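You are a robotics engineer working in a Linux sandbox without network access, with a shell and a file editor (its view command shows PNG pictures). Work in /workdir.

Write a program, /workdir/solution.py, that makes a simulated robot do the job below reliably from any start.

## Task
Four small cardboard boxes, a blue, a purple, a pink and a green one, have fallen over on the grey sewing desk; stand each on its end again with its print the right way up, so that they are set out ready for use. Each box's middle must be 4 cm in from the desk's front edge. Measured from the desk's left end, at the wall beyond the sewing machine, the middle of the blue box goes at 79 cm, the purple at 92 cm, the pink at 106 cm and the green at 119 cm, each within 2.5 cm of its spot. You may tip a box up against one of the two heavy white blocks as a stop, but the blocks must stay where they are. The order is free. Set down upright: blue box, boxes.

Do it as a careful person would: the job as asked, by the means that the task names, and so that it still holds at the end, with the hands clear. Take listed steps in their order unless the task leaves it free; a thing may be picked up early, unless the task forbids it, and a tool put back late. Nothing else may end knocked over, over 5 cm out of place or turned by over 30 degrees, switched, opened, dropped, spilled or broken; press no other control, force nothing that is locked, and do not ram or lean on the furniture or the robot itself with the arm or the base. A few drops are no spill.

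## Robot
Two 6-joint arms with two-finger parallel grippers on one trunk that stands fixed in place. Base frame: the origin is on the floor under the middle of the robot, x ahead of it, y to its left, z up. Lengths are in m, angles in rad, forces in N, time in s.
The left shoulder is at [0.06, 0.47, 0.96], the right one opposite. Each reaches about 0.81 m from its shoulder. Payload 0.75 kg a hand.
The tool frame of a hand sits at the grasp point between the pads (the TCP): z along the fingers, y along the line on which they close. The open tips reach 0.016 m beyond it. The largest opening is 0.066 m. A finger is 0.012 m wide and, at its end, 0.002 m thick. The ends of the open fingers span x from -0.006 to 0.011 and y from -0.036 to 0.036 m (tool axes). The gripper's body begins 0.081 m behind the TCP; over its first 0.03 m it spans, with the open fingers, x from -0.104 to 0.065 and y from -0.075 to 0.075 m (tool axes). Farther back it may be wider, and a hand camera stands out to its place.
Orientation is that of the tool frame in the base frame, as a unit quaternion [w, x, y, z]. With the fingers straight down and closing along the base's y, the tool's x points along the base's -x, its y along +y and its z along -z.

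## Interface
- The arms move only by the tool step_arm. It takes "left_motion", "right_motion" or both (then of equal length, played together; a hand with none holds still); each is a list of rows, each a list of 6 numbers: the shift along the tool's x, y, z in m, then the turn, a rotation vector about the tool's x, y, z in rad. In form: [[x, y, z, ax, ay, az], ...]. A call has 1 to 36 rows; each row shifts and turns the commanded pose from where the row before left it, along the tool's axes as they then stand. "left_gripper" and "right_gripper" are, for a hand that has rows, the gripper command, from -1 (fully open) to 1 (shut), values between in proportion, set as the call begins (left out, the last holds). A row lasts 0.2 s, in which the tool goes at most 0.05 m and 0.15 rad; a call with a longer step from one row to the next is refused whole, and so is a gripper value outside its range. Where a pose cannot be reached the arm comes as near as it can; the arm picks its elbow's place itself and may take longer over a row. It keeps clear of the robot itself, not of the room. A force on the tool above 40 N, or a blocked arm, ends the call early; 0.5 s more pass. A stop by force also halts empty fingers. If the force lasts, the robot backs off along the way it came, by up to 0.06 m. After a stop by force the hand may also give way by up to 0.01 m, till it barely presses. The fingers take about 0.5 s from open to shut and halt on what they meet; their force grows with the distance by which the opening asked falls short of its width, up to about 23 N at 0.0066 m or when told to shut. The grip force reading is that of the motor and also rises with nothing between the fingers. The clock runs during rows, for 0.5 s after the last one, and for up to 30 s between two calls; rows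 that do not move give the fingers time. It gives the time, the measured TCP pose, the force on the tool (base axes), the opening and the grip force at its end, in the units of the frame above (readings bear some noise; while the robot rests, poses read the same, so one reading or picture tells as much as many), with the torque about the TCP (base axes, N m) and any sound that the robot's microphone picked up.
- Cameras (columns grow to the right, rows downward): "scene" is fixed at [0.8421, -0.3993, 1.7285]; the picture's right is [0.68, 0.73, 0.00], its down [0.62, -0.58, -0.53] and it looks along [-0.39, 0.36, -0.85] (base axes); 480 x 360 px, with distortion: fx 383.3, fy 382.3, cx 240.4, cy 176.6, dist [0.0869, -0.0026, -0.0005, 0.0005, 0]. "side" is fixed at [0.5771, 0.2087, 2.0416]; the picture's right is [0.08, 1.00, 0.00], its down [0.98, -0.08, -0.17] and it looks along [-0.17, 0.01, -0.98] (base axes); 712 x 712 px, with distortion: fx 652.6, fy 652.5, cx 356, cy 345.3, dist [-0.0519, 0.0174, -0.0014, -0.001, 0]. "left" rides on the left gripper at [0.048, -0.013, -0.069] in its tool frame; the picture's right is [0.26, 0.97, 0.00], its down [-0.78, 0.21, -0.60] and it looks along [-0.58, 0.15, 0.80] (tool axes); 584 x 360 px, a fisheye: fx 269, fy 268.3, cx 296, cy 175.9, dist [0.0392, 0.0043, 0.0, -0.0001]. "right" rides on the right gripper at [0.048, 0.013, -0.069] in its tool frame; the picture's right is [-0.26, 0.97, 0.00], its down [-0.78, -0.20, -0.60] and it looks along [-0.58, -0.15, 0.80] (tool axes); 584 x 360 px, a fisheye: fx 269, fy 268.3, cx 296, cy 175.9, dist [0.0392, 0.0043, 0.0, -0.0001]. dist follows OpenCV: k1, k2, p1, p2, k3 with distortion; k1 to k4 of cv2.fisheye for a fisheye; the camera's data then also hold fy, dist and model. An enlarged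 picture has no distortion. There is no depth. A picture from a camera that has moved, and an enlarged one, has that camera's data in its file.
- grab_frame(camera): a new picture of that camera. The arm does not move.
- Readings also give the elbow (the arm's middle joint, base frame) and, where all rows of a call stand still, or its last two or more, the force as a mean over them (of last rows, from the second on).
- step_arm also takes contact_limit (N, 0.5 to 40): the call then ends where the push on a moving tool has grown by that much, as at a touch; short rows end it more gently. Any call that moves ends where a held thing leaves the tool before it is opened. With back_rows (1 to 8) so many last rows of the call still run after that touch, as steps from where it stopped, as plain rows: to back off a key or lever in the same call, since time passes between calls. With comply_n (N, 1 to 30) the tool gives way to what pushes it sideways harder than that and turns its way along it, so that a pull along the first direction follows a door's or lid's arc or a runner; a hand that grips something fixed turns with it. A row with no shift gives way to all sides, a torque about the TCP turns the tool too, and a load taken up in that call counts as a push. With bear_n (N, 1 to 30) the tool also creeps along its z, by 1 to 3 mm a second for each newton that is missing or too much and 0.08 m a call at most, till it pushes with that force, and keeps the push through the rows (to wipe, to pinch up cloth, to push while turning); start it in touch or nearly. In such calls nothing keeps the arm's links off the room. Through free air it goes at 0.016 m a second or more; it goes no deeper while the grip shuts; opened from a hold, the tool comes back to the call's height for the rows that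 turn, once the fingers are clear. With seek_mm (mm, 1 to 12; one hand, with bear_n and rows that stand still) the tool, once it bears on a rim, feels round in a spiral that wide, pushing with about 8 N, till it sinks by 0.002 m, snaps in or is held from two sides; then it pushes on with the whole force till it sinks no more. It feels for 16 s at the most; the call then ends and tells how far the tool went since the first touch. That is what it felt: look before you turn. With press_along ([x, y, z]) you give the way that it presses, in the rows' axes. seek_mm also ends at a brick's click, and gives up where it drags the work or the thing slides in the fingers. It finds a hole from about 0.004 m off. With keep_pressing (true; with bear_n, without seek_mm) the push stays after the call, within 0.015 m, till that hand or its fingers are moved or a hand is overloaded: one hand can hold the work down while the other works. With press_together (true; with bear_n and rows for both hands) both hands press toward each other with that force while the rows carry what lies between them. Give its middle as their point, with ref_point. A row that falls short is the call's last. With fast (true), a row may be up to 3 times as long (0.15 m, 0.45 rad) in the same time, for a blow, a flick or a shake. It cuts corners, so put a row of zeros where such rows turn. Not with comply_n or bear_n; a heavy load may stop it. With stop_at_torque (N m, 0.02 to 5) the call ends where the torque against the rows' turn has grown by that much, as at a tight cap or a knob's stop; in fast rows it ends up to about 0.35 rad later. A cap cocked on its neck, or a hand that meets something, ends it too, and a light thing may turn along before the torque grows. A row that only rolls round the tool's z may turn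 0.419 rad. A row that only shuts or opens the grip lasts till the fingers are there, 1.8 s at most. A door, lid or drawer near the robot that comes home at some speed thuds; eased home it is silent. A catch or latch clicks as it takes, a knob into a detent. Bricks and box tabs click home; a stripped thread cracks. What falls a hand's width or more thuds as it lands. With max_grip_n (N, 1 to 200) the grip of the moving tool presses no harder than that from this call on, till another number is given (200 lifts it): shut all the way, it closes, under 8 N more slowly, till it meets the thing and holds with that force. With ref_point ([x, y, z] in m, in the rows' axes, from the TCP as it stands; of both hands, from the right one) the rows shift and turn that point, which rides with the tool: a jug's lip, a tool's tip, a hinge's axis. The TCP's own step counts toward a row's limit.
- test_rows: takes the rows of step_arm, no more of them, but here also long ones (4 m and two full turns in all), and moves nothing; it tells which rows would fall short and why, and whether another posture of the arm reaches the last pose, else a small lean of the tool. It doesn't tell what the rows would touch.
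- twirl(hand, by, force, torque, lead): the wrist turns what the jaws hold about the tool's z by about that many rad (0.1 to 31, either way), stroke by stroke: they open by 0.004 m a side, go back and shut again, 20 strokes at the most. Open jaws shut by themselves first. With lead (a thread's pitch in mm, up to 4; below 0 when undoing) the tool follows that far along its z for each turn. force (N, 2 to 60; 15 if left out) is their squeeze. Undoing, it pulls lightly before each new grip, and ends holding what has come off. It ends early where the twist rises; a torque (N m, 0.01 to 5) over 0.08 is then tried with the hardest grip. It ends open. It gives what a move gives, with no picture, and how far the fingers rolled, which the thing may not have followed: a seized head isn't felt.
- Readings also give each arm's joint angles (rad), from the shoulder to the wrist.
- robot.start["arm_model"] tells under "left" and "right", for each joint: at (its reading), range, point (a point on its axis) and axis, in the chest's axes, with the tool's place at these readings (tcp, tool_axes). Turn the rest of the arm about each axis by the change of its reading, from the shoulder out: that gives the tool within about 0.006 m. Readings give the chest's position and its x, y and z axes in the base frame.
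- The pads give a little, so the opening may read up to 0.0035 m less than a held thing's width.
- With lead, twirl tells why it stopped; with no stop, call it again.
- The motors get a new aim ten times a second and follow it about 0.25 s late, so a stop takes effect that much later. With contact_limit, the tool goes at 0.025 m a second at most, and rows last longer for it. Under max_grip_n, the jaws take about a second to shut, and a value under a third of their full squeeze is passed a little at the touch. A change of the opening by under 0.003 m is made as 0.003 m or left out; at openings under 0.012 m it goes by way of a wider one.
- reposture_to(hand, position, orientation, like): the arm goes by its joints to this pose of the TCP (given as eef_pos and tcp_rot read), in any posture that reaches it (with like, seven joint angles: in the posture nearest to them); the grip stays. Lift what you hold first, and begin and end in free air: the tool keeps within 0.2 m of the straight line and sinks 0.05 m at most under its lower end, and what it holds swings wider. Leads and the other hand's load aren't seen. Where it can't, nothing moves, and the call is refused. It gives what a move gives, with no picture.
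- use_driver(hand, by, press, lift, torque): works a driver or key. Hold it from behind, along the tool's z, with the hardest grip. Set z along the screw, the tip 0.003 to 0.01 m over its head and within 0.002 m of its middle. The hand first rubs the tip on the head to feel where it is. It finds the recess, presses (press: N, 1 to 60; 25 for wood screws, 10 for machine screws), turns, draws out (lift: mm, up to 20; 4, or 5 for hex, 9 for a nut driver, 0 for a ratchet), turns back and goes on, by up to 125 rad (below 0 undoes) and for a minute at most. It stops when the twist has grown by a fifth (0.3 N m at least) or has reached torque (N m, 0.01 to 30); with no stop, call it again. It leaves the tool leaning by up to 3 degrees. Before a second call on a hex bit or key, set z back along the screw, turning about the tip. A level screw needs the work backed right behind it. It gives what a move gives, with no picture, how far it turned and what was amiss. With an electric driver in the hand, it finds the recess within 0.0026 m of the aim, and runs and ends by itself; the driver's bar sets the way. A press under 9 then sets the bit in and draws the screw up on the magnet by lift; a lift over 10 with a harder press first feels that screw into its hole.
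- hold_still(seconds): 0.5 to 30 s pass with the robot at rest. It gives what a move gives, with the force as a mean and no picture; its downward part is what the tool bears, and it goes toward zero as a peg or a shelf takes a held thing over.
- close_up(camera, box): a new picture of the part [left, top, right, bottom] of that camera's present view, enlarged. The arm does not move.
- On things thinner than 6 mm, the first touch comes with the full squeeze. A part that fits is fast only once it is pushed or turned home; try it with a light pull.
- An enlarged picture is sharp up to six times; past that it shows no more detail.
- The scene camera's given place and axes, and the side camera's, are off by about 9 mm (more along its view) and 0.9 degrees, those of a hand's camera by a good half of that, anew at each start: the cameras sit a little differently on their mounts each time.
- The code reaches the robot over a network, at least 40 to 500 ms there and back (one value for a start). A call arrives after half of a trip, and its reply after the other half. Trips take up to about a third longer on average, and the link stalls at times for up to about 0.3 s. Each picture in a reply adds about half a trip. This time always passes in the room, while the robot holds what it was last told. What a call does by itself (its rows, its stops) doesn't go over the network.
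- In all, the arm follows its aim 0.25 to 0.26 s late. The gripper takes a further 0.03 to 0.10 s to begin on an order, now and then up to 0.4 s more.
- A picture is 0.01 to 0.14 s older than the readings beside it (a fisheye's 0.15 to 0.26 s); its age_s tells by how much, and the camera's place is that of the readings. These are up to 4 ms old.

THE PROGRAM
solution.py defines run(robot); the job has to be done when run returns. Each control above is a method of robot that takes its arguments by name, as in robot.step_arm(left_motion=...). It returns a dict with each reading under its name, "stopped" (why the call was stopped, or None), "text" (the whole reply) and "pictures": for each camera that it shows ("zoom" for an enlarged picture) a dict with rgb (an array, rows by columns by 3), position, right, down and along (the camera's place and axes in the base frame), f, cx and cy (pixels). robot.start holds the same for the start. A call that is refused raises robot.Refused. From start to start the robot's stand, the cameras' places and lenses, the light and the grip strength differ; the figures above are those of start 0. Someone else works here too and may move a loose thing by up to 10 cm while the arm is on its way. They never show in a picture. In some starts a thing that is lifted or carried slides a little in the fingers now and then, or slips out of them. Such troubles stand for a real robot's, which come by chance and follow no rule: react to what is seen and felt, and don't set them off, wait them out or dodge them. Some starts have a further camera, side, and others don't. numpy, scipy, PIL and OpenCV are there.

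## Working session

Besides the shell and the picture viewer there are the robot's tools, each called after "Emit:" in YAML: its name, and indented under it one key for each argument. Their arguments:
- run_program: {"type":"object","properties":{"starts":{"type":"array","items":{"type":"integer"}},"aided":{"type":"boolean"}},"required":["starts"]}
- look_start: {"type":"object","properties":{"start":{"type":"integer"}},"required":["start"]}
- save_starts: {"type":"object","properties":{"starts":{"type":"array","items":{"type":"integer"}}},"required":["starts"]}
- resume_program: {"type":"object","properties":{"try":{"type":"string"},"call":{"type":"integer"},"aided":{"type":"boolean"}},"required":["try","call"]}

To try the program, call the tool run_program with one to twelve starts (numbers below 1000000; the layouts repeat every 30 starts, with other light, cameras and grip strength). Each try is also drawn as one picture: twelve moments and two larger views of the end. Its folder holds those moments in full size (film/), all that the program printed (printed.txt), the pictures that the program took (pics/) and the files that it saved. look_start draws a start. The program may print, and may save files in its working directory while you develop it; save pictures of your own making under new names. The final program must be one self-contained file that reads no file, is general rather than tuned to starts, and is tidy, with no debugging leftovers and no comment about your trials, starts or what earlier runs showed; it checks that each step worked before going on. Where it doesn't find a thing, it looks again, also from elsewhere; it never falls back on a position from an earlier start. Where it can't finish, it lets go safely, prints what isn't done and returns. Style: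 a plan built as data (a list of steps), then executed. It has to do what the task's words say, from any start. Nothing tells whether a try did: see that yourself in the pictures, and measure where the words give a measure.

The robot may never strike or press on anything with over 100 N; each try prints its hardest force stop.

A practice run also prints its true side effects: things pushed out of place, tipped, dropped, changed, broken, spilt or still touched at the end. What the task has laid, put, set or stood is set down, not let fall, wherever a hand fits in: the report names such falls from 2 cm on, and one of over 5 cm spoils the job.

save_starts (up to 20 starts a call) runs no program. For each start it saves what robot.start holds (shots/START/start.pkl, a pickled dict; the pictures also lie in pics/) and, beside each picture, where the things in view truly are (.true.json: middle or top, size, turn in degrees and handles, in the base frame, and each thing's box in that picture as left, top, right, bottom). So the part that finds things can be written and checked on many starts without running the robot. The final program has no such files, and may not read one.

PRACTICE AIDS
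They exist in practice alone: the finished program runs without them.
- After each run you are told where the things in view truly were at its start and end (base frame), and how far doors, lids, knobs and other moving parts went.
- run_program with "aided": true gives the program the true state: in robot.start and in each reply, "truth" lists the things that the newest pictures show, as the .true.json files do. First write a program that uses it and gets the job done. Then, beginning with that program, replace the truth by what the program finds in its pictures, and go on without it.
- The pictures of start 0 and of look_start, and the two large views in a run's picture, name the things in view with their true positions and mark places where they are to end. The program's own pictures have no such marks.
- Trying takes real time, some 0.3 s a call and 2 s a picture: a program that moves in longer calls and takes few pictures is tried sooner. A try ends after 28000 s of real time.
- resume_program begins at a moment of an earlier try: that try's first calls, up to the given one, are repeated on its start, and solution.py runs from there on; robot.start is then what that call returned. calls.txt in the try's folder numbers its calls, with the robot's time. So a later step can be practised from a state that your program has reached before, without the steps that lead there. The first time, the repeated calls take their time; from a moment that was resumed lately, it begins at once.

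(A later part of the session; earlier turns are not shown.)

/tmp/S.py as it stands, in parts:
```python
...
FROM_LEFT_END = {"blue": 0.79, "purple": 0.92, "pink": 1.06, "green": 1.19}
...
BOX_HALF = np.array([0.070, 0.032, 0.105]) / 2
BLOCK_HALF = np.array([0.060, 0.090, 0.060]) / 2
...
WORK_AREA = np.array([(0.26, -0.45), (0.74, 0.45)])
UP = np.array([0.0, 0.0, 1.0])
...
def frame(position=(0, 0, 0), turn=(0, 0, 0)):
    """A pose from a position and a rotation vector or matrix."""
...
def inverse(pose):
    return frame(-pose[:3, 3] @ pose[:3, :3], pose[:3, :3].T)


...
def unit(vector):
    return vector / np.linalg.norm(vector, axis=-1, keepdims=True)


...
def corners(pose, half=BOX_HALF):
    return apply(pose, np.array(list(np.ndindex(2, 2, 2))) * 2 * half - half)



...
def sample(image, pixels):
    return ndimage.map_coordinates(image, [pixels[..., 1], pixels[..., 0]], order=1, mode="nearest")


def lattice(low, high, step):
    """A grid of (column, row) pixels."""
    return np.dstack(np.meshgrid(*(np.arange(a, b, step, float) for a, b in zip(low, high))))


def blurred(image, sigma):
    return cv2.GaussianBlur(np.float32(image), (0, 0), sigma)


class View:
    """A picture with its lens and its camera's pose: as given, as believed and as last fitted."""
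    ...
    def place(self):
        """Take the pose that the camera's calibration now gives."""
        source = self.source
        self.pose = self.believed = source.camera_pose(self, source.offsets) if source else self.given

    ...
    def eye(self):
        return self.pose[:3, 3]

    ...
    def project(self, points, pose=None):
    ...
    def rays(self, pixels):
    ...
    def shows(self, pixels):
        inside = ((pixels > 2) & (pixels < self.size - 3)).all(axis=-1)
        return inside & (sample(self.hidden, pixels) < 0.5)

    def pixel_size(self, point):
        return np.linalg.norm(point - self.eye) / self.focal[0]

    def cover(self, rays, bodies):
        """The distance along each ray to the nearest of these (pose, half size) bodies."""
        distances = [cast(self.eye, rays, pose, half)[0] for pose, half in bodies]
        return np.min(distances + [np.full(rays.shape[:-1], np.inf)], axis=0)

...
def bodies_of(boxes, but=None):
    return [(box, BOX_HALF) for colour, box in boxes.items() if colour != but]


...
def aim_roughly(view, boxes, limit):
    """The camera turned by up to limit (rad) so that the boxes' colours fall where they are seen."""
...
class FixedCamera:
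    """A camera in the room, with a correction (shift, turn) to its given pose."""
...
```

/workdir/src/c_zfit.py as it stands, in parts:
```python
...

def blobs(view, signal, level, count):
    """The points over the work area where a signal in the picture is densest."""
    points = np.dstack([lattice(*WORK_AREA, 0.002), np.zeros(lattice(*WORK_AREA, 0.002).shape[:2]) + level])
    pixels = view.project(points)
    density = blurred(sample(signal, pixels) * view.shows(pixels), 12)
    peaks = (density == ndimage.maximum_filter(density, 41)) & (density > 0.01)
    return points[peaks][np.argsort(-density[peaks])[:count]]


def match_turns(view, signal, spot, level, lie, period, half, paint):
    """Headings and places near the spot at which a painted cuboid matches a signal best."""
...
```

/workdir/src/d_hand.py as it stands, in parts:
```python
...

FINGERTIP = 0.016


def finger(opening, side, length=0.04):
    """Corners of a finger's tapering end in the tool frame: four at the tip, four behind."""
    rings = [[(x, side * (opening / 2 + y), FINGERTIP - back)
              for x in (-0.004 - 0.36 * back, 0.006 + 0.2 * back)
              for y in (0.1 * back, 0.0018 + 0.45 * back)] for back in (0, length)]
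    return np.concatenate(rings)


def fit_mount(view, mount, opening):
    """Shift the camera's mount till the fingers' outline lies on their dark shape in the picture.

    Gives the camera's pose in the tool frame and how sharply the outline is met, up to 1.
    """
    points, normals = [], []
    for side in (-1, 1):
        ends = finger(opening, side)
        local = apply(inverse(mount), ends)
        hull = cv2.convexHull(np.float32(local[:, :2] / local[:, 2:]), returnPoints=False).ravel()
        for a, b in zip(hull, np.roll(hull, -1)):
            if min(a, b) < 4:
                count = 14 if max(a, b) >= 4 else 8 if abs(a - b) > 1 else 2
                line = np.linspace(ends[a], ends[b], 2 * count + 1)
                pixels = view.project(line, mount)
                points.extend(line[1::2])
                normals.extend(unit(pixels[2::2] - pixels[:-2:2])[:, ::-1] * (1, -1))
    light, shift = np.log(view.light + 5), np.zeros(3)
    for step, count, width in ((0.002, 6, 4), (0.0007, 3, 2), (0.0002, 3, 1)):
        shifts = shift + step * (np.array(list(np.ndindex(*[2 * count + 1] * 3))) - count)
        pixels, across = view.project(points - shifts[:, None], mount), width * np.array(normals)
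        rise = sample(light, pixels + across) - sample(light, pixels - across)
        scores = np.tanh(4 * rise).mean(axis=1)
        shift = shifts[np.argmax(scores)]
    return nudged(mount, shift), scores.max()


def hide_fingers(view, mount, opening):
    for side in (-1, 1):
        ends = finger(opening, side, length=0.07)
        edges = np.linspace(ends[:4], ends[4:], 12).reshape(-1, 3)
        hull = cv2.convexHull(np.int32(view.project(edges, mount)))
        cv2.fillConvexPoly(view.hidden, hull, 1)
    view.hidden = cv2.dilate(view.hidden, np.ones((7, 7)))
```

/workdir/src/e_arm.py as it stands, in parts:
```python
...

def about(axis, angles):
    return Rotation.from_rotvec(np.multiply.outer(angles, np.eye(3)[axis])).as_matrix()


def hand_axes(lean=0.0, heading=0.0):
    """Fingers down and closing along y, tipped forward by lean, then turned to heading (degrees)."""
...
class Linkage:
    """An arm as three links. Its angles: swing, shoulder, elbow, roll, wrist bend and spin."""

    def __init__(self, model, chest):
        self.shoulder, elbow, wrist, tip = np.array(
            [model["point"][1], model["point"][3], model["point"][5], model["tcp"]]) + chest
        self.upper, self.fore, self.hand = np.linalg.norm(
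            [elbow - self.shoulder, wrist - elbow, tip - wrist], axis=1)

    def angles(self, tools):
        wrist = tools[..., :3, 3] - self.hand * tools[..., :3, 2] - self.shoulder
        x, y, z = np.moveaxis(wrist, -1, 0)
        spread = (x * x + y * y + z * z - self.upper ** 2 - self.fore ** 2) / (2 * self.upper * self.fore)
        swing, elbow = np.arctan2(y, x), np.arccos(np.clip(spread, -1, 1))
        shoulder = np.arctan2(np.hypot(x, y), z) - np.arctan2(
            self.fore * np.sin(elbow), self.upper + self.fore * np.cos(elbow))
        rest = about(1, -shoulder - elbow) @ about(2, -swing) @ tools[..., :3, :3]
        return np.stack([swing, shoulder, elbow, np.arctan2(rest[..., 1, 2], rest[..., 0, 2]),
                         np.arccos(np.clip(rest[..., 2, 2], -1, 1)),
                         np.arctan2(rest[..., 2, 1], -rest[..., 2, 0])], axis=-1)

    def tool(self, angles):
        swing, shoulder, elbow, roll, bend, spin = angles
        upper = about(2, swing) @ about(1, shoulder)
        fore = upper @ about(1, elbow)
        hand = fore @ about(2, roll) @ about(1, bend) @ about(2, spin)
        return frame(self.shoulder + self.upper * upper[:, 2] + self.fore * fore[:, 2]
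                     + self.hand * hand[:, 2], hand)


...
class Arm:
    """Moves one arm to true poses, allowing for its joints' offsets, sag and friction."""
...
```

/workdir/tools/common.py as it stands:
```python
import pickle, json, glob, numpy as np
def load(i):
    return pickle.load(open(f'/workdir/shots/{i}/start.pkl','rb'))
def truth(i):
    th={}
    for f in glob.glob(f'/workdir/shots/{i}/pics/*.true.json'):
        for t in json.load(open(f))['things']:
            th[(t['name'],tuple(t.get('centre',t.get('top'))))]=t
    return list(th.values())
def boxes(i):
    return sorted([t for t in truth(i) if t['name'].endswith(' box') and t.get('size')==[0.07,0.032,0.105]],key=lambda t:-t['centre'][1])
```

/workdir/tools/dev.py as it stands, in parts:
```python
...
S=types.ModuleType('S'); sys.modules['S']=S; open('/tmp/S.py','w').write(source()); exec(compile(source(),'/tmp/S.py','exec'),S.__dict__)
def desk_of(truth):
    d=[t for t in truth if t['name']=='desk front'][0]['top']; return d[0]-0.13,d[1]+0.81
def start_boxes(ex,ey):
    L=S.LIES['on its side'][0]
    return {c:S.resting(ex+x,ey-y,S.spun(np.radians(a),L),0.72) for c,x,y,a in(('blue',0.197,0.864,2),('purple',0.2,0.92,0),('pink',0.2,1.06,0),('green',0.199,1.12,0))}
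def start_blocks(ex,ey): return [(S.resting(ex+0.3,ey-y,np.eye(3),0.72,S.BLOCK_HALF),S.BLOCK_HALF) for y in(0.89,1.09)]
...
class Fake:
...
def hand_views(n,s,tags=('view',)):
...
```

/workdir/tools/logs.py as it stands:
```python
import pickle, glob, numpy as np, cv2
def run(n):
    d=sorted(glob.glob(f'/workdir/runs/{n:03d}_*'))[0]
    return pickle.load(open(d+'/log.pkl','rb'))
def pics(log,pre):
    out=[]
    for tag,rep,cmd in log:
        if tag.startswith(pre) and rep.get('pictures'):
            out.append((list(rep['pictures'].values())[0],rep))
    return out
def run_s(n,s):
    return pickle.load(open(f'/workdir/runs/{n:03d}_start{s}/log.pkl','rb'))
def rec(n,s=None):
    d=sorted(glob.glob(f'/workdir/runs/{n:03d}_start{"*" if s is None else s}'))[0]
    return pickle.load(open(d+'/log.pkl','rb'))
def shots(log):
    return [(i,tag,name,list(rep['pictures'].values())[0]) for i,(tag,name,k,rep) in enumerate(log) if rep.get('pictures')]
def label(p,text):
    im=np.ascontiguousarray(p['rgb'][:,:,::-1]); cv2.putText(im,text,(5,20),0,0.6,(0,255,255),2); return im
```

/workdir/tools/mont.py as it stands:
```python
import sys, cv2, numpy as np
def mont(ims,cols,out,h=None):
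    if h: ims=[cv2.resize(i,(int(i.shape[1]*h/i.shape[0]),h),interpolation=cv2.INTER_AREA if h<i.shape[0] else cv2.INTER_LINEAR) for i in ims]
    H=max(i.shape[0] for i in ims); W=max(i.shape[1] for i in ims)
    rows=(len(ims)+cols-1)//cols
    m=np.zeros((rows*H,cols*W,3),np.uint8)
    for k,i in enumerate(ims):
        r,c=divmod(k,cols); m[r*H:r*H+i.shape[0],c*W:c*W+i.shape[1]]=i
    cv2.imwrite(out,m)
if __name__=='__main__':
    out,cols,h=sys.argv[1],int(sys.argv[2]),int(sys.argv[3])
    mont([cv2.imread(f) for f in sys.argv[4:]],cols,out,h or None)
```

View /workdir/view/a.png

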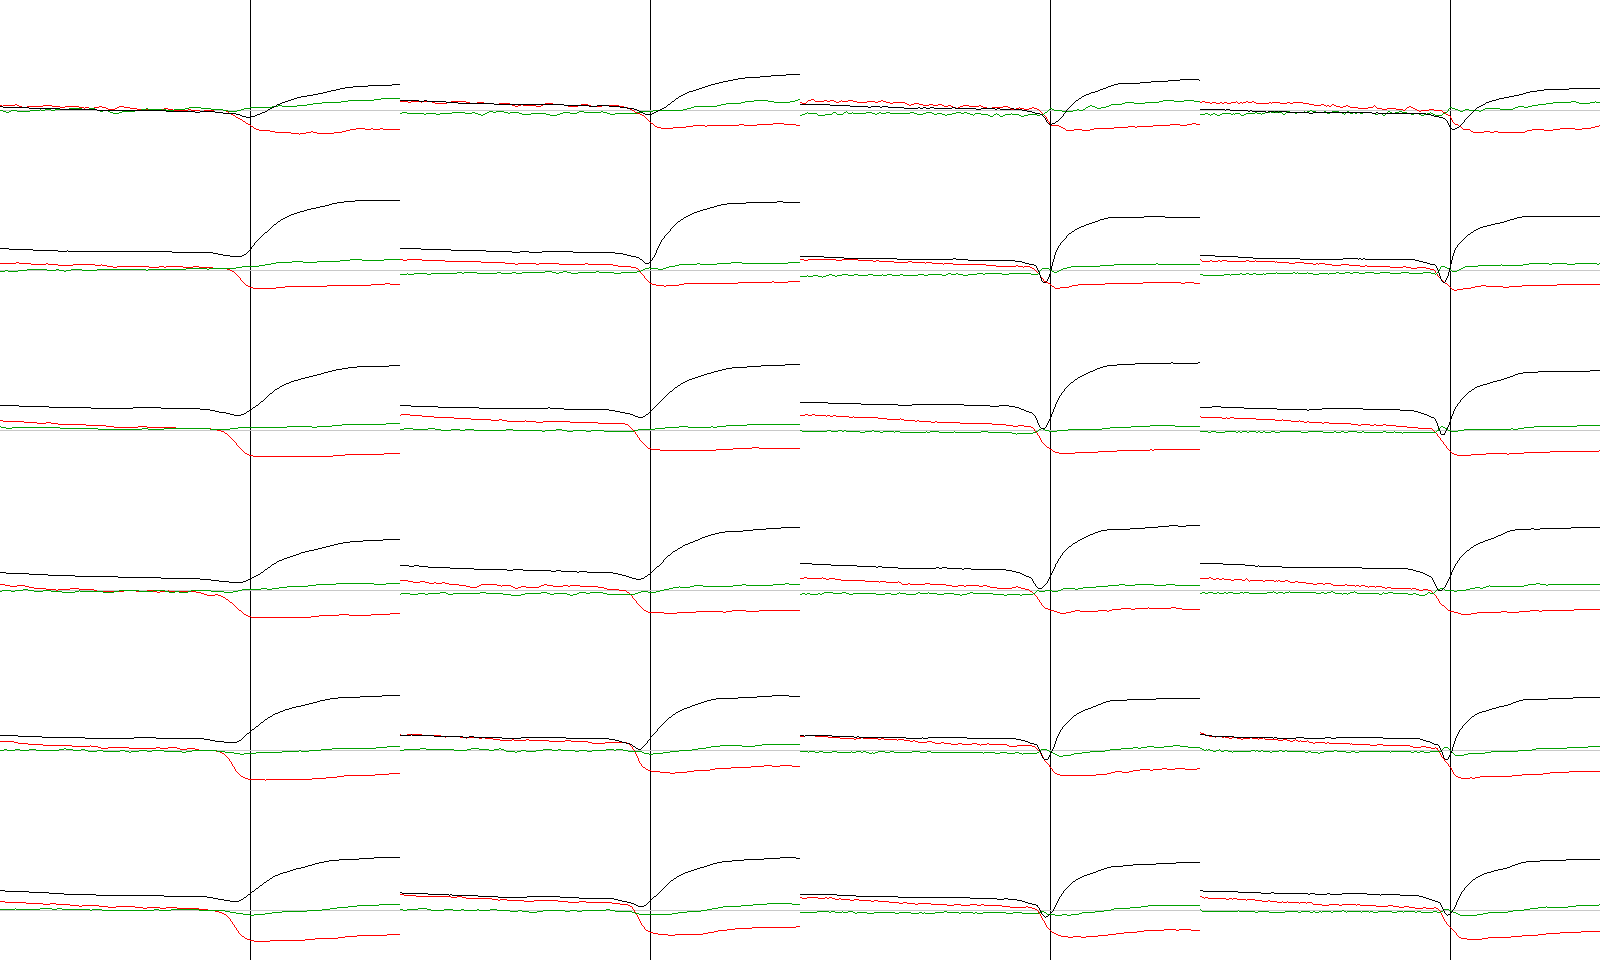

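```bash
cd /workdir && cat > /tmp/a.py <<'E'
import sys; sys.path.insert(0,'/workdir/tools')
from dev import *
st,log=rec(7,2); P=[p for i,t,n,p in shots(log) if t=='wall']; Z=[p for i,t,n,p in shots(log) if t=='all']
print([z['rgb'].shape for z in Z])
ims=[np.clip(p['rgb'][:,:,::-1]*1.3,0,255).astype(np.uint8) for p in (P[3],P[4])]+[z['rgb'][:,:,::-1] for z in Z]
mont(ims,2,'/workdir/view/a.png',540)
E
python3 /tmp/a.py; grep -o '"name": "desk[^}]*}' shots/2/pics/*side.true.json | head; python3 -c "
import json,glob
for f in glob.glob('/workdir/shots/2/pics/*side.true.json'):
    d=json.load(open(f)); print([k for k in d]); [print(t) for t in d['things'] if 'desk' in t['name'] or 'goal' in t['name'] or 'block' in t['name']]
"
```

```text
[(358, 480, 3), (712, 712, 3)]
"name": "desk front", "top": [0.42, 0.18, 0.72], "size": [1.14, 0.24], "yaw": -90.0}
['time_s', 'things']
{'name': 'desk front', 'top': [0.42, 0.18, 0.72], 'size': [1.14, 0.24], 'yaw': -90.0}
{'name': 'salt block', 'centre': [0.59, -0.1, 0.75], 'size': [0.09, 0.06, 0.06], 'yaw': -90.0, 'tilt': 0, 'foot_top_z': [0.72, 0.78], 'box': [193, 490, 246, 526]}
{'name': 'salt block', 'centre': [0.59, 0.1, 0.75], 'size': [0.09, 0.06, 0.06], 'yaw': -90.0, 'tilt': 0, 'foot_top_z': [0.72, 0.78], 'box': [296, 495, 345, 531]}
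```

View /workdir/view/a.png

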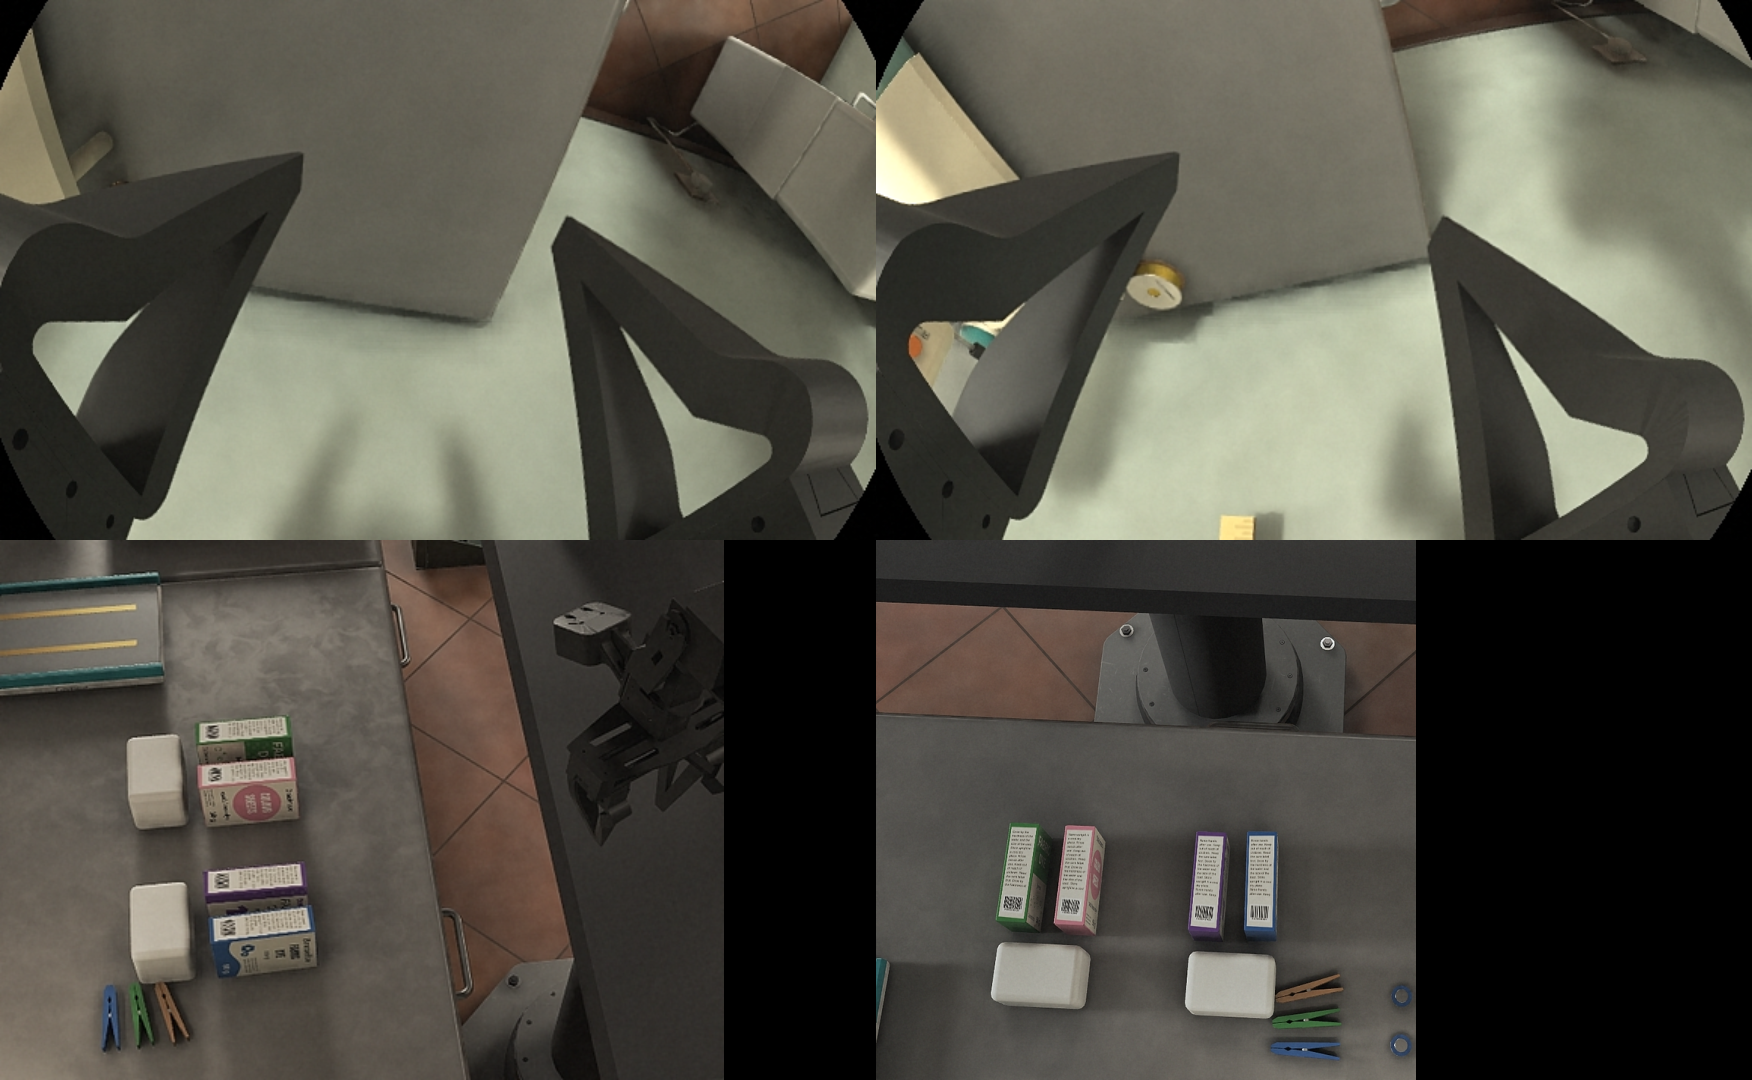

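```bash
cd /workdir && cat > src/g_desk.py <<'E'

# ---------------------------------------------------------------- the desk and the blocks

# The desk's grey gives way to the floor's red in front and to the wall's green on the left.
FLOOR_HUE, WALL_HUE = 20, 170
DESK_BEVEL = 0.005


def desk_border(view, hue, middle, outward, reach, length):
    """The straight line within reach of middle beyond which the picture has more of a hue.

    Gives how clear it is, how far outward it lies, and its slant.
    """
    out, along = np.arange(-reach, reach, 0.001), np.arange(-length, length, 0.003)
    signal = np.clip((view.chroma * np.exp(-1j * np.radians(hue))).real, -0.1, 0.1)
    steps = np.arange(-25, 26)
    fade = np.exp(-np.abs(steps) / 10) / 8.7
    lines = []
    for slant in np.linspace(-0.05, 0.05, 11):
        pixels = view.project(middle + np.multiply.outer(out[:, None] + slant * along, outward)
                              + np.multiply.outer(along, np.cross(outward, UP)))
        shown = ndimage.minimum_filter1d(view.shows(pixels), len(steps), axis=0)
        rise = ndimage.correlate1d(sample(signal, pixels), fade * np.sign(steps), axis=0)
        rise = np.sum(rise * shown, axis=1) / (shown.sum(axis=1) + len(along) / 4)
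        lines.append((rise.max(), out[np.argmax(rise)] + DESK_BEVEL, slant))
    return max(lines)


def find_blocks(view, level, boxes):
    """The poses of the two white blocks, as far as this view shows them."""
    pixels = lattice((0, 0), view.size, 4)
    boxed = np.isfinite(view.cover(view.rays(pixels), [(box, BOX_HALF + 0.004) for box in boxes.values()]))
    ground = np.median(sample(view.light, view.project(area_points(level))))
    white = np.clip(view.pale / ground - 1.2, 0, 0.6) / 0.6 * (np.abs(view.chroma) < 0.12)
    white = white * cv2.resize(1 - np.float32(boxed), tuple(view.size)) - 0.3
    found = [max(match_turns(view, white, spot, level, np.eye(3), np.pi, BLOCK_HALF, lambda *_: 1),
                 key=lambda guess: guess[0]) for spot in blobs(view, white + 0.3, level + 0.05, 4)]
    return sorted(found, key=lambda guess: -guess[0])
E
python3 - <<'E'
import re
p='/workdir/src/c_zfit.py'; s=open(p).read()
s=s.replace('''def blobs(view, signal, level, count):
    """The points over the work area where a signal in the picture is densest."""
    points = np.dstack([lattice(*WORK_AREA, 0.002), np.zeros(lattice(*WORK_AREA, 0.002).shape[:2]) + level])
''','''def area_points(level):
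    grid = lattice(*WORK_AREA, 0.002)
    return np.dstack([grid, np.full(grid.shape[:2], level)])


def blobs(view, signal, level, count):
    """The points over the work area where a signal in the picture is densest."""
    points = area_points(level)
''')
open(p,'w').write(s)
E
cat > /tmp/b.py <<'E'
import sys; sys.path.insert(0,'/workdir/tools')
from dev import *
cal=pickle.load(open('/tmp/cal.pkl','rb'))
for s in (1,2,3,4,5,8):
    st,log,A,V=hand_views(7,s,('wall',)); ex,ey=desk_of(st['truth']); f=Fake(st); lv=0.72+cal[s][2]; B=start_boxes(ex,ey)
    for h,a in A.items(): a.offsets=cal[s][0][h]
    for a,v,t in V: v.place()
    W=[]
    for cam in('scene','side'):
        C=S.FixedCamera(f,cam); C.offsets=cal[s][1][cam]
        W.append(S.View([rep['pictures']['zoom'] for t,n,k,rep in log if n=='close_up' and k['camera']==cam and t=='all'][0],C))
    t0=time.time(); txt=''
    for v in W:
        sc,o,sl=S.desk_border(v,S.FLOOR_HUE,np.array([0.33,0.0,lv]),np.array([-1.,0,0]),0.12,0.3); txt+=f' {sc:.3f} {(0.33-o-ex)*1000:5.1f} {sl:.2f}|'
    txt+='  wall'
    for a,v,t in V:
        sc,o,sl=S.desk_border(v,S.WALL_HUE,np.array([ex+0.08,0.95,lv]),np.array([0,1.,0]),0.3,0.06); txt+=f' {sc:.3f} {(0.95+o-ey)*1000:5.1f} |'
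    print(s,txt,f'{time.time()-t0:.1f}')
    for v in W:
        t0=time.time(); K=S.find_blocks(v,lv,B)
        print('     ',*[f'{sc:.1f} {np.round((p[:2,3]-(ex,ey))*1000)} {np.degrees(np.arctan2(p[1,0],p[0,0])):.0f} |' for sc,p in K],f'{time.time()-t0:.1f}')
E
python3 /tmp/b.py
```

```text
1  0.037   6.0 0.00| 0.045   3.0 0.00|  wall 0.012  -2.0 | 0.013   1.0 | 0.016   1.0 | 0.015   7.0 | 0.014   4.0 | 0.4
      18.3 [ 301. -889.] 0 | 18.2 [  300. -1091.] 0 | 13.3 [ 473. -858.] 45 | -9.5 [  -54. -1238.] 90 | 0.2
      20.1 [  301. -1090.] 0 | 19.4 [ 300. -893.] 0 | -0.0 [ 337. -701.] 15 | -1.8 [  -21. -1423.] 120 | 0.2
2  0.061   2.0 0.00| 0.036   4.0 -0.01|  wall 0.015  -6.0 | 0.015  -2.0 | 0.016  -5.0 | 0.016  -6.0 | 0.016  -8.0 | 0.3
      11.2 [ 302. -893.] 0 | 10.1 [  302. -1093.] 0 | -2.9 [  217. -1276.] 90 | -4.3 [  323. -1332.] 0 | 0.2
      19.6 [ 300. -888.] 0 | 17.7 [  298. -1089.] 0 | 0.0 [ 423. -679.] 60 | 0.1
3  0.041  -1.0 0.00| 0.051  -2.0 0.00|  wall 0.017 -10.0 | 0.019  -7.0 | 0.020  -5.0 | 0.020  -4.0 | 0.020  -7.0 | 0.4
      19.1 [  294. -1090.] 0 | 17.6 [ 295. -891.] 0 | 11.6 [ 420. -840.] 15 | -9.5 [ 133. -893.] 15 | 0.2
      19.6 [  295. -1091.] 0 | 19.3 [ 296. -893.] 0 | 0.1 [ 342. -713.] 60 | -2.7 [ -32. -736.] 105 | 0.2
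4  0.052   4.0 0.00| 0.028   4.0 0.00|  wall 0.014 -10.0 | 0.017 -10.0 | 0.017  -7.0 | 0.018  -7.0 | 0.017 -11.0 | 0.4
      16.9 [  300. -1093.] 0 | 16.2 [ 302. -892.] 0 | 0.5 [ 436. -855.] 15 | 0.0 [  -58. -1477.] 45 | 0.2
      19.3 [  300. -1092.] 0 | 18.8 [ 302. -894.] 0 | 10.5 [ 460. -928.] 45 | 0.1
5  0.036   4.0 0.01| 0.052  -0.0 0.00|  wall 0.020 -13.0 | 0.022  -8.0 | 0.020  -2.0 | 0.021  -1.0 | 0.021  -2.0 | 0.4
      18.2 [ 298. -884.] 0 | 17.6 [  300. -1086.] 0 | 0.7 [ 495. -847.] 15 | -5.7 [  -86. -1296.] 165 | 0.2
      17.9 [ 300. -886.] 0 | 17.2 [  300. -1086.] 0 | 0.9 [ 415. -764.] 0 | 0.1
8  0.043  -1.0 0.01| 0.055  -3.0 0.00|  wall 0.019 -11.0 | 0.021  -6.0 | 0.021  -2.0 | 0.021   0.0 | 0.022  -4.0 | 0.4
      17.7 [  297. -1085.] 0 | 17.4 [ 464. -987.] 15 | 16.1 [ 295. -888.] 0 | 15.2 [ 432. -777.] 0 | 0.2
      16.7 [ 298. -889.] 0 | 16.0 [  298. -1087.] 0 | 8.0 [ 437. -863.] 60 | 0.1
```

```bash
cd /workdir && python3 - <<'E'
p='/workdir/src/g_desk.py'; s=open(p).read()
s=s[:s.index('def find_blocks')]+'''def whiteness(view, level, boxes):
    """How much paler each pixel is than its surroundings, leaving out the boxes."""
    rays = view.rays(lattice((0, 0), view.size, 2))
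    boxed = np.isfinite(view.cover(rays, [(box, BOX_HALF + 0.004) for box in boxes.values()]))
    free = 1 - cv2.resize(np.float32(boxed), tuple(view.size))
    pale, sigma = np.log(view.pale), 0.03 / view.pixel_size(np.append(WORK_AREA.mean(axis=0), level))
    around = blurred(pale * free, sigma) / (blurred(free, sigma) + 1e-3)
    return free * np.minimum(np.tanh(3 * (pale - around)), 1.5 - 10 * np.abs(view.chroma)).clip(-1)


def find_blocks(view, level, boxes):
    """The scores and poses of what looks like a white block in this view, the best first."""
    white = whiteness(view, level, boxes)
    found = [max(match_turns(view, white, spot, level, np.eye(3), np.pi, BLOCK_HALF, lambda *_: 1),
                 key=lambda guess: guess[0]) for spot in blobs(view, white.clip(0), level + 0.05, 4)]
    return sorted(found, key=lambda guess: -guess[0])
'''
open(p,'w').write(s)
E
cat > /tmp/b.py <<'E'
import sys; sys.path.insert(0,'/workdir/tools')
from dev import *
import common
for s in range(40):
    st=common.load(s); ex,ey=desk_of(common.truth(s)); B0=start_boxes(ex,ey); f=Fake(st); txt=''
    for cam in('scene','side'):
        C=S.FixedCamera(f,cam); v=S.View(st['pictures'][cam],C)
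        v.pose=S.aim_roughly(v,B0,0.05)
        K=S.find_blocks(v,0.72,B0); T=[k[0][:2,3] for k in start_blocks(ex,ey)]
        txt+=' '.join(f'{sc:4.1f}'+(f'({min(np.linalg.norm(p[:2,3]-t) for t in T)*1000:3.0f})') for sc,p in K[:3])+'   |  '
    print(s,txt)
E
python3 /tmp/b.py
```

```text
0 21.4(  3) 19.3(  4) 18.9(501)   |  23.6(  2) 22.6(  1) 12.0(257)   |  
1 19.8(  7) 19.7(  9) 17.3(339)   |  24.4(  3) 24.3(  3) 18.1(251)   |  
2 21.0(230) 18.3(  6) 17.7( 10)   |  23.3(  3) 20.7(  6) 15.0(246)   |  
3 22.9( 10) 21.8(  7) 14.9(326)   |  23.2(  2) 22.9(  2) 13.1(384)   |  
4 18.5(  3) 17.8(232) 17.2(  2)   |  22.9(  4) 22.5(  4) 13.9(250)   |  
5 21.3(  3) 20.0(  7) 18.6(522)   |  22.5(  6) 21.9(  6) 16.7(266)   |  
6 21.9(396) 18.8(  6) 17.3(  1)   |  23.5(  4) 22.9(  4) 14.7(415)   |  
7 21.2( 12) 18.2(  5) 15.9(239)   |  21.6(253) 20.2(106) 16.3(269)   |  
8 19.9(  5) 19.9(  2) 13.8(296)   |  22.1( 11) 21.0(  8) 16.0(250)   |  
9 21.0(436) 20.5(436) 19.5(  4)   |  24.2(  4) 23.3(  2) 16.7(412)   |  
10 22.6(  5) 22.0(  1) 15.3(326)   |  23.1(  3) 22.8(  5) 14.1(256)   |  
11 19.5(  8) 19.2(370) 18.7(  5)   |  22.0(  5) 21.3(  7) 17.5(363)   |  
12 15.1( 18) 13.4( 10) 12.7(278)   |  21.4(  7) 21.1(  5) 14.0(236)   |  
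13 18.5( 12) 16.4( 10) 15.6(243)   |  19.6(258) 18.4(255) 18.2( 11)   |  
14 19.4(292) 14.7(360) 14.2(  8)   |  23.8(  0) 23.8(  2) 17.7(298)   |  
15 20.0( 10) 19.4(  5) 15.3(381)   |  20.3(  8) 20.1(  5) 17.8(237)   |  
16 22.9(  8) 20.0(  9) 17.3(263)   |  18.8( 13) 18.1(270) 17.6(  9)   |  
17 20.4(  9) 18.8(  7) 16.4(246)   |  20.6( 11) 20.1(  9) 18.0(259)   |  
18 18.9(  4) 16.5(  5) 16.1(235)   |  22.7(  5) 22.7(  6) 15.0(294)   |  
19 19.1(  3) 18.2(  1) 17.4(474)   |  23.5(  0) 23.4(  2) 15.8(413)   |  
20 18.9(232) 17.8(  4) 17.4(  7)   |  24.4(  3) 23.5(  2) 14.0(245)   |  
21 19.4(  5) 19.3(246) 18.7(  2)   |  22.5(  4) 21.6(  2) 12.4(245)   |  
22 22.0(  4) 21.1(  8) 17.5(405)   |  23.1(  6) 23.0(  5) 14.7(246)   |  
23 18.6( 11) 17.6(  9) 14.3(310)   |  23.7(  3) 23.4(  1) 13.6(246)   |  
24 19.4(  6) 18.3( 11) 16.0(366)   |  22.6(  3) 22.4(  8) 16.4(274)   |  
25 20.5(  1) 19.5(  5) 18.5(240)   |  19.4(  8) 18.5(  7) 18.3(268)   |  
26 20.8(241) 16.9(  3) 15.9(  5)   |  20.6(  3) 20.4(  2) 17.6(260)   |  
27 18.6(  4) 17.1(  2) 16.3(247)   |  21.5(  6) 21.5(  8) 18.3(305)   |  
28 19.6(  3) 19.0(  3) 15.7(237)   |  24.2(  7) 23.6(  4) 13.4(258)   |  
29 22.9(408) 19.4(  1) 18.1(  1)   |  21.5(286) 20.2(255) 19.2(252)   |  
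30 19.9(440) 19.8(  1) 18.0(  5)   |  23.8(  6) 23.3(  3) 14.3(347)   |  
31 20.4(  3) 18.3(  3) 17.1(282)   |  22.4(  6) 21.6(  3) 16.4(253)   |  
32 23.9(493) 22.0(  5) 19.5(  3)   |  22.3(  5) 22.2(  6) 15.1(235)   |  
33 18.8(  3) 18.0(  1) 16.9(251)   |  18.4(381) 16.8(263) 15.4(343)   |  
34 19.1( 12) 18.1( 11) 17.1(233)   |  25.0(  7) 24.4(  6) 13.9(246)   |  
35 22.6(  7) 22.4(  6) 21.4(504)   |  23.8(  4) 23.4(  4) 16.6(256)   |  
36 22.9(527) 17.3(  6) 16.1(  2)   |  22.8(  6) 21.9(  4) 16.6(387)   |  
37 18.5(  9) 17.6(  7) 16.3(318)   |  24.7(  6) 23.5(  4) 13.3(253)   |  
38 23.7(451) 23.6(462) 21.0(  7)   |  20.9(  7) 19.9(  4) 17.1(259)   |  
39 22.5(423) 15.1(264) 13.2(  5)   |  23.4(  6) 23.2(  4) 15.9(438)   |  
```

```bash
cd /workdir
python3 - <<'E'
p='/workdir/src/d_hand.py'; s=open(p).read()
s=s.replace('''def finger(opening, side, length=0.04):
    """Corners of a finger's tapering end in the tool frame: four at the tip, four behind."""
    rings = [[(x, side * (opening / 2 + y), FINGERTIP - back)
              for x in (-0.004 - 0.36 * back, 0.006 + 0.2 * back)
              for y in (0.1 * back, 0.0018 + 0.45 * back)] for back in (0, length)]
    return np.concatenate(rings)
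''','''# The rail, the camera, the bracket and the wrist: lowest and highest corner in the tool frame.
HAND_BODY = np.array([[(-0.025, -0.077, -0.098), (0.025, 0.077, -0.074)],
                      [(0.030, -0.028, -0.100), (0.065, 0.028, -0.066)],
                      [(-0.118, -0.027, -0.137), (-0.025, 0.027, -0.097)],
                      [(-0.037, -0.037, -0.240), (0.037, 0.037, -0.098)]])


def finger(opening, side, backs):
    """Corners of a tapering finger in the tool frame, four at each distance from its tip."""
    return np.array([(x, side * (opening / 2 + y), FINGERTIP - back) for back in backs
                     for x in (-0.004 - 0.36 * back, 0.006 + 0.2 * back)
                     for y in (0.1 * back, min(0.0018 + 0.45 * back, 0.034))])


@lru_cache(maxsize=None)
def hand_parts(opening):
    """The hand as convex parts of eight corners each."""
    cuts = (0, 0.015, 0.03, 0.045, 0.09)
    return np.array([finger(opening, side, backs) for side in (-1, 1) for backs in zip(cuts, cuts[1:])]
                    + [corners(frame((low + high) / 2), (high - low) / 2) for low, high in HAND_BODY])
''').replace("FINGERTIP = 0.016\n\n\n","FINGERTIP = 0.016\n").replace("ends = finger(opening, side)\n","ends = finger(opening, side, (0, 0.04))\n").replace("finger(opening, side, length=0.07)","finger(opening, side, (0, 0.07))")
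open(p,'w').write(s)
p='/workdir/src/e_arm.py'; s=open(p).read()
s=s.replace('''def about(axis, angles):
    return Rotation.from_rotvec(np.multiply.outer(angles, np.eye(3)[axis])).as_matrix()
''','''def about(axis, angles):
    """Rotation matrices about x, y or z (0, 1, 2), for any array of angles."""
    cross, angles = np.cross(np.eye(3), np.eye(3)[axis]), np.asarray(angles)[..., None, None]
    return np.eye(3) + np.sin(angles) * cross + (1 - np.cos(angles)) * (cross @ cross)
''')
s=s.replace('''    def tool(self, angles):''','''    def slack(self, tools):
        """How far (rad) the arm stays from its joints' ends and from being straight."""
        angles = self.angles(tools)
        return np.minimum(angles - self.least, self.most - angles).min(axis=-1)

    def tool(self, angles):''').replace('''spin."""

    def __init__(self, model, chest):''','''spin."""
    least = np.array([-3.0, -1.5, 0.3, -2.95, 0.3, -2.95])
    most = np.array([3.0, 1.35, 2.6, 2.95, 2.12, 2.95])

    def __init__(self, model, chest):''')
open(p,'w').write(s)
E
cat > src/h_plan.py <<'E'

# ---------------------------------------------------------------- planning a move
# A box's state is (x, y, heading, tilt, lift): tilt 0 is upright, lift is the gap under it.

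PICK_OPENING, HELD_OPENING, RELEASE_OPENING = 0.047, 0.032, 0.054
GRIP_INSET = np.array([0.013, 0.0, 0.016])
CARRY_LIFT = 0.015
HOVER = 0.05
ROBOT_TABLE = (frame((-0.1, 0.0, 0.4)), np.array([0.3, 0.7, 0.435]))


def posed(states, level):
    x, y, heading, tilt, lift = np.moveaxis(states, -1, 0)
    poses = np.tile(np.eye(4), np.shape(x) + (1, 1))
    poses[..., :3, :3] = about(2, heading) @ about(1, tilt)
    poses[..., :3, 3] = np.stack([x, y, level + lift + np.abs(poses[..., 2, :3]) @ BOX_HALF], axis=-1)
    return poses


def state_of(box):
    """The state of a box that stands on an end or lies on a narrow face."""
    return np.array([*box[:2, 3], np.arctan2(-box[0, 1], box[1, 1]),
                     np.arctan2(-box[2, 0], box[2, 2]), 0.0])


def grip_from(slant, spin):
    """The tool's pose in a box's frame, for fingers on its wide faces and a hand at this slant."""
    axes = about(1, slant + np.pi) @ about(2, spin)
    return frame(np.clip(-0.15 * axes[:, 2], GRIP_INSET - BOX_HALF, BOX_HALF - GRIP_INSET), axes)


def backed_off(tools, distance=HOVER):
    """Tool poses moved halfway between straight up and back along the fingers."""
    tools = np.array(tools)
    tools[..., :3, 3] += distance * unit(UP - tools[..., :3, 2] + 1e-9)
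    return tools


def gaps(poses, parts, obstacles):
    """For each pose, the least gap between the convex parts that ride on it and the obstacles."""
    least, low, high = np.inf, parts.min(axis=1), parts.max(axis=1)
    for body, half in obstacles:
        local = inverse(body) @ poses
        turn, shift = local[..., :3, :3], local[..., None, :3, 3]
        ends = np.einsum("...ij,pkj->k...pi", turn, parts, optimize=True) + shift
        middle, size = -shift @ turn, (half @ np.abs(turn))[..., None, :]
        apart = np.max([ends.min(axis=0) - half, -half - ends.max(axis=0),
                        low - middle - size, middle - size - high], axis=(0, -1))
        least = np.minimum(least, apart.min(axis=-1))
    return least


def risk(gap):
    """A cost that grows steeply as a gap shrinks: 1 at a touch, prohibitive beyond."""
    return np.exp(-np.maximum(gap, 0) / 0.007) + 4000 * np.maximum(-gap, 0)


@dataclass
class Move:
    """One box's move: by which arm, held how, through which states."""
    cost: float
    arm: Arm
    grip: np.ndarray
    route: np.ndarray


class Planner:
    """Finds grips and routes among obstacles on the desk."""
    most_cost = 8.0

    def __init__(self, things, level, edge):
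        self.things, self.level, self.edge = things, level, edge
        self.obstacles = things + [ROBOT_TABLE, (frame((edge + 1, 0, level - 0.5)), np.array([1, 2, 0.5]))]
        self.random = np.random.default_rng(0)

    def hand_gaps(self, arm, tools, opening):
        return np.minimum(gaps(tools, hand_parts(opening), self.obstacles), 0.06 * arm.linkage.slack(tools))

    def box_gaps(self, boxes):
        to_edge = boxes[..., 0, 3] - np.abs(boxes[..., 0, :3]) @ BOX_HALF - self.edge
        return np.minimum(gaps(boxes, corners(np.eye(4))[None], self.things), to_edge)

    def access(self, arm, tools, opening):
        """The cost of coming to these tool poses, or leaving them, with open fingers."""
        way = np.array([backed_off(tools, distance) for distance in (0, HOVER / 2, HOVER)])
        return risk(self.hand_gaps(arm, way, opening).min(axis=0))

    def route(self, arm, grip, start, end):
        """The best way between two states through two others, by sampling round the best so far."""
        first, last = (np.append(state[:4], max(state[4], CARRY_LIFT)) for state in (start, end))
        best, spread = np.linspace(first, last, 4), np.array([0.04, 0.04, 0.5, 0.5, 0.02])
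        for scale in (1, 1, 0.6, 0.4, 0.2):
            routes = np.tile(best, (40, 1, 1))
            routes[1:, 1:3] += scale * spread * self.random.normal(size=(39, 2, 5))
            routes[..., 4] = np.maximum(routes[..., 4], CARRY_LIFT)
            routes[..., 3] = np.clip(routes[..., 3], *sorted([start[3], end[3]]))
            boxes = posed(np.concatenate(np.linspace(routes[:, :-1], routes[:, 1:], 8, axis=2).swapaxes(0, 1),
                                         axis=1), self.level)
            risks = risk(np.minimum(self.hand_gaps(arm, boxes @ grip, HELD_OPENING), self.box_gaps(boxes)))
            lengths = np.linalg.norm(np.diff(routes, axis=1) * (1, 1, 0.08, 0.08, 1), axis=2).sum(axis=1)
            costs = 3 * risks.mean(axis=1) + risks.max(axis=1) + lengths + 10 * routes[..., 4].max(axis=1)
            best = routes[np.argmin(costs)]
        return Move(costs.min(), arm, grip, np.array([start, *best, end]))

    def best_move(self, arms, start, ends, dislikes):
        """The best move from a state to one of several, each with a cost of its own; or None."""
        ends = np.array(ends)
        ends[:, 2:4] = start[2:4] + (ends[:, 2:4] - start[2:4] + np.pi) % (2 * np.pi) - np.pi
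        grips = np.array([grip_from(slant, spin) for spin in (0, np.pi)
                          for slant in np.radians(np.arange(-180, 180, 10))])
        picks = posed(start, self.level) @ grips
        grips, picks = (poses[picks[:, 2, 2] < -0.25] for poses in (grips, picks))
        boxes = posed(ends, self.level)
        places = boxes[:, None] @ grips
        leans = np.maximum(picks[:, 2, 2], places[..., 2, 2]) + 1
        costs = np.array([self.access(arm, picks, PICK_OPENING) + self.access(arm, places, RELEASE_OPENING)
                          + (risk(self.box_gaps(boxes)) + dislikes)[:, None] + leans ** 2 for arm in arms])
        best = None
        for index in np.argsort(costs, axis=None)[:12]:
            arm, end, grip = np.unravel_index(index, costs.shape)
            limit = best.cost if best else self.most_cost
            if costs.flat[index] + 0.5 < limit:
                move = self.route(arms[arm], grips[grip], start, ends[end])
                move.cost += costs.flat[index]
                best = move if move.cost < limit else best
        return best
E
cat > tools/t_plan.py <<'E'
import sys; sys.path.insert(0,'/workdir/tools')
from dev import *
import common
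def describe(P,m):
    T=S.posed(m.route,0.72)@m.grip; R=S.posed(np.concatenate(np.linspace(m.route[1:-2],m.route[2:-1],12,axis=1)),0.72)
    lean=lambda t:np.degrees(np.arccos(-t[2,2]))*np.sign(-t[2,0])
    g=lambda t,o:S.gaps(t,S.hand_parts(o),P.obstacles)*1000
    return f'{m.cost:.2f} {m.arm.side[0]} lean {lean(T[0]):.0f}->{lean(T[-1]):.0f} head {np.degrees(m.route[-1,2]):.0f} gaps pick {g(T[0],S.PICK_OPENING):.0f} place {g(T[-1],S.RELEASE_OPENING):.0f} way {g(R@m.grip,0.032).min():.0f}/{P.box_gaps(R).min()*1000:.0f} slack {m.arm.linkage.slack(R@m.grip).min():.2f} lift {m.route[:,4].max()*1000:.0f}'
if __name__=='__main__':
  for order in (('blue','purple','green','pink'),('purple','blue','pink','green'),('blue','green','pink','purple')):
    for s in range(3):
        st=common.load(s); ex,ey=desk_of(common.truth(s)); B=start_boxes(ex,ey); K=start_blocks(ex,ey); f=Fake(st); A=[S.Arm(f,h) for h in('left','right')]
        for c in order:
            t0=time.time(); P=S.Planner(S.bodies_of(B,c)+K,0.72,ex); H=np.radians(np.arange(-180,180,15))
            m=P.best_move(A,S.state_of(B[c]),[(ex+0.04,ey-S.FROM_LEFT_END[c],h,0,0) for h in H],np.abs(np.cos(H)))
            print(s,f'{c:7}',describe(P,m) if m else None,f'{time.time()-t0:.1f}s')
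            B[c]=S.posed(m.route[-1],0.72)
    print()
E
python3 tools/t_plan.py
```

```text
0 blue    None 0.1sTraceback (most recent call last):
  File "/workdir/tools/t_plan.py", line 17, in <module>
    B[c]=S.posed(m.route[-1],0.72)
                 ^^^^^^^
AttributeError: 'NoneType' object has no attribute 'route'
```

```bash
cd /workdir && cat > /tmp/a.py <<'E'
import sys; sys.path.insert(0,'/workdir/tools')
from dev import *
import common
print(S.about(2,0.3),S.frame(turn=(0,0,0.3))[:3,:3])
st=common.load(0); ex,ey=desk_of(common.truth(0)); B=start_boxes(ex,ey); K=start_blocks(ex,ey); f=Fake(st); A=[S.Arm(f,h) for h in('left','right')]
c='blue'; P=S.Planner(S.bodies_of(B,c)+K,0.72,ex); s=S.state_of(B[c]); print(s,S.posed(s,0.72)-B[c])
for sl in range(0,100,10):
    g=S.grip_from(np.radians(sl),0); T=B[c]@g
    print(sl,g[:3,3],T[:3,2],[round(float(S.gaps(T,S.hand_parts(0.047),[o]))*1000) for o in P.obstacles],A[0].linkage.angles(T))
E
python3 /tmp/a.py
```

```text
[[ 0.955 -0.296  0.   ]
 [ 0.296  0.955  0.   ]
 [ 0.     0.     1.   ]] [[ 0.955 -0.296  0.   ]
 [ 0.296  0.955  0.   ]
 [ 0.     0.     1.   ]]
[ 0.537  0.176  0.035 -1.571  0.   ] [[0. 0. 0. 0.]
 [0. 0. 0. 0.]
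 [0. 0. 0. 0.]
 [0. 0. 0. 0.]]
0 [-0.    -0.     0.036] [0.999 0.035 0.   ] [-1, 101, 161, 93, 137, 59, -30] [-0.898  1.305  1.527  2.186  1.388 -2.89 ]
10 [ 0.022 -0.     0.036] [ 0.984  0.034 -0.174] [-3, 101, 161, 92, 133, 57, 4] [-0.892  1.132  1.629  2.122  1.18  -2.814]
20 [ 0.022 -0.     0.036] [ 0.939  0.033 -0.342] [-5, 101, 161, 92, 128, 61, 18] [-0.873  1.038  1.654  2.036  0.977 -2.716]
30 [ 0.022 -0.     0.036] [ 0.865  0.03  -0.5  ] [-6, 101, 161, 93, 126, 73, 34] [-0.845  0.961  1.648  1.892  0.78  -2.552]
40 [ 0.022 -0.     0.036] [ 0.766  0.027 -0.643] [-6, 101, 161, 94, 126, 100, 42] [-0.808  0.906  1.611  1.637  0.61  -2.277]
50 [ 0.022 -0.     0.036] [ 0.642  0.022 -0.766] [-6, 101, 161, 95, 126, 142, 41] [-0.765  0.877  1.545  1.222  0.513 -1.843]
60 [ 0.022 -0.     0.036] [ 0.5    0.017 -0.866] [-5, 101, 161, 97, 122, 178, 40] [-0.72   0.876  1.451  0.734  0.537 -1.343]
70 [ 0.022 -0.     0.036] [ 0.342  0.012 -0.94 ] [-4, 101, 161, 99, 109, 204, 40] [-0.675  0.904  1.33   0.366  0.671 -0.971]
80 [ 0.022 -0.     0.026] [ 0.174  0.006 -0.985] [-1, 101, 161, 74, 106, 229, 40] [-0.618  0.984  1.134  0.136  0.89  -0.732]
90 [ 0.022 -0.     0.   ] [ 0.  0. -1.] [1, 102, 162, 35, 106, 271, 41] [-0.552  1.156  0.778  0.     1.208 -0.587]
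```

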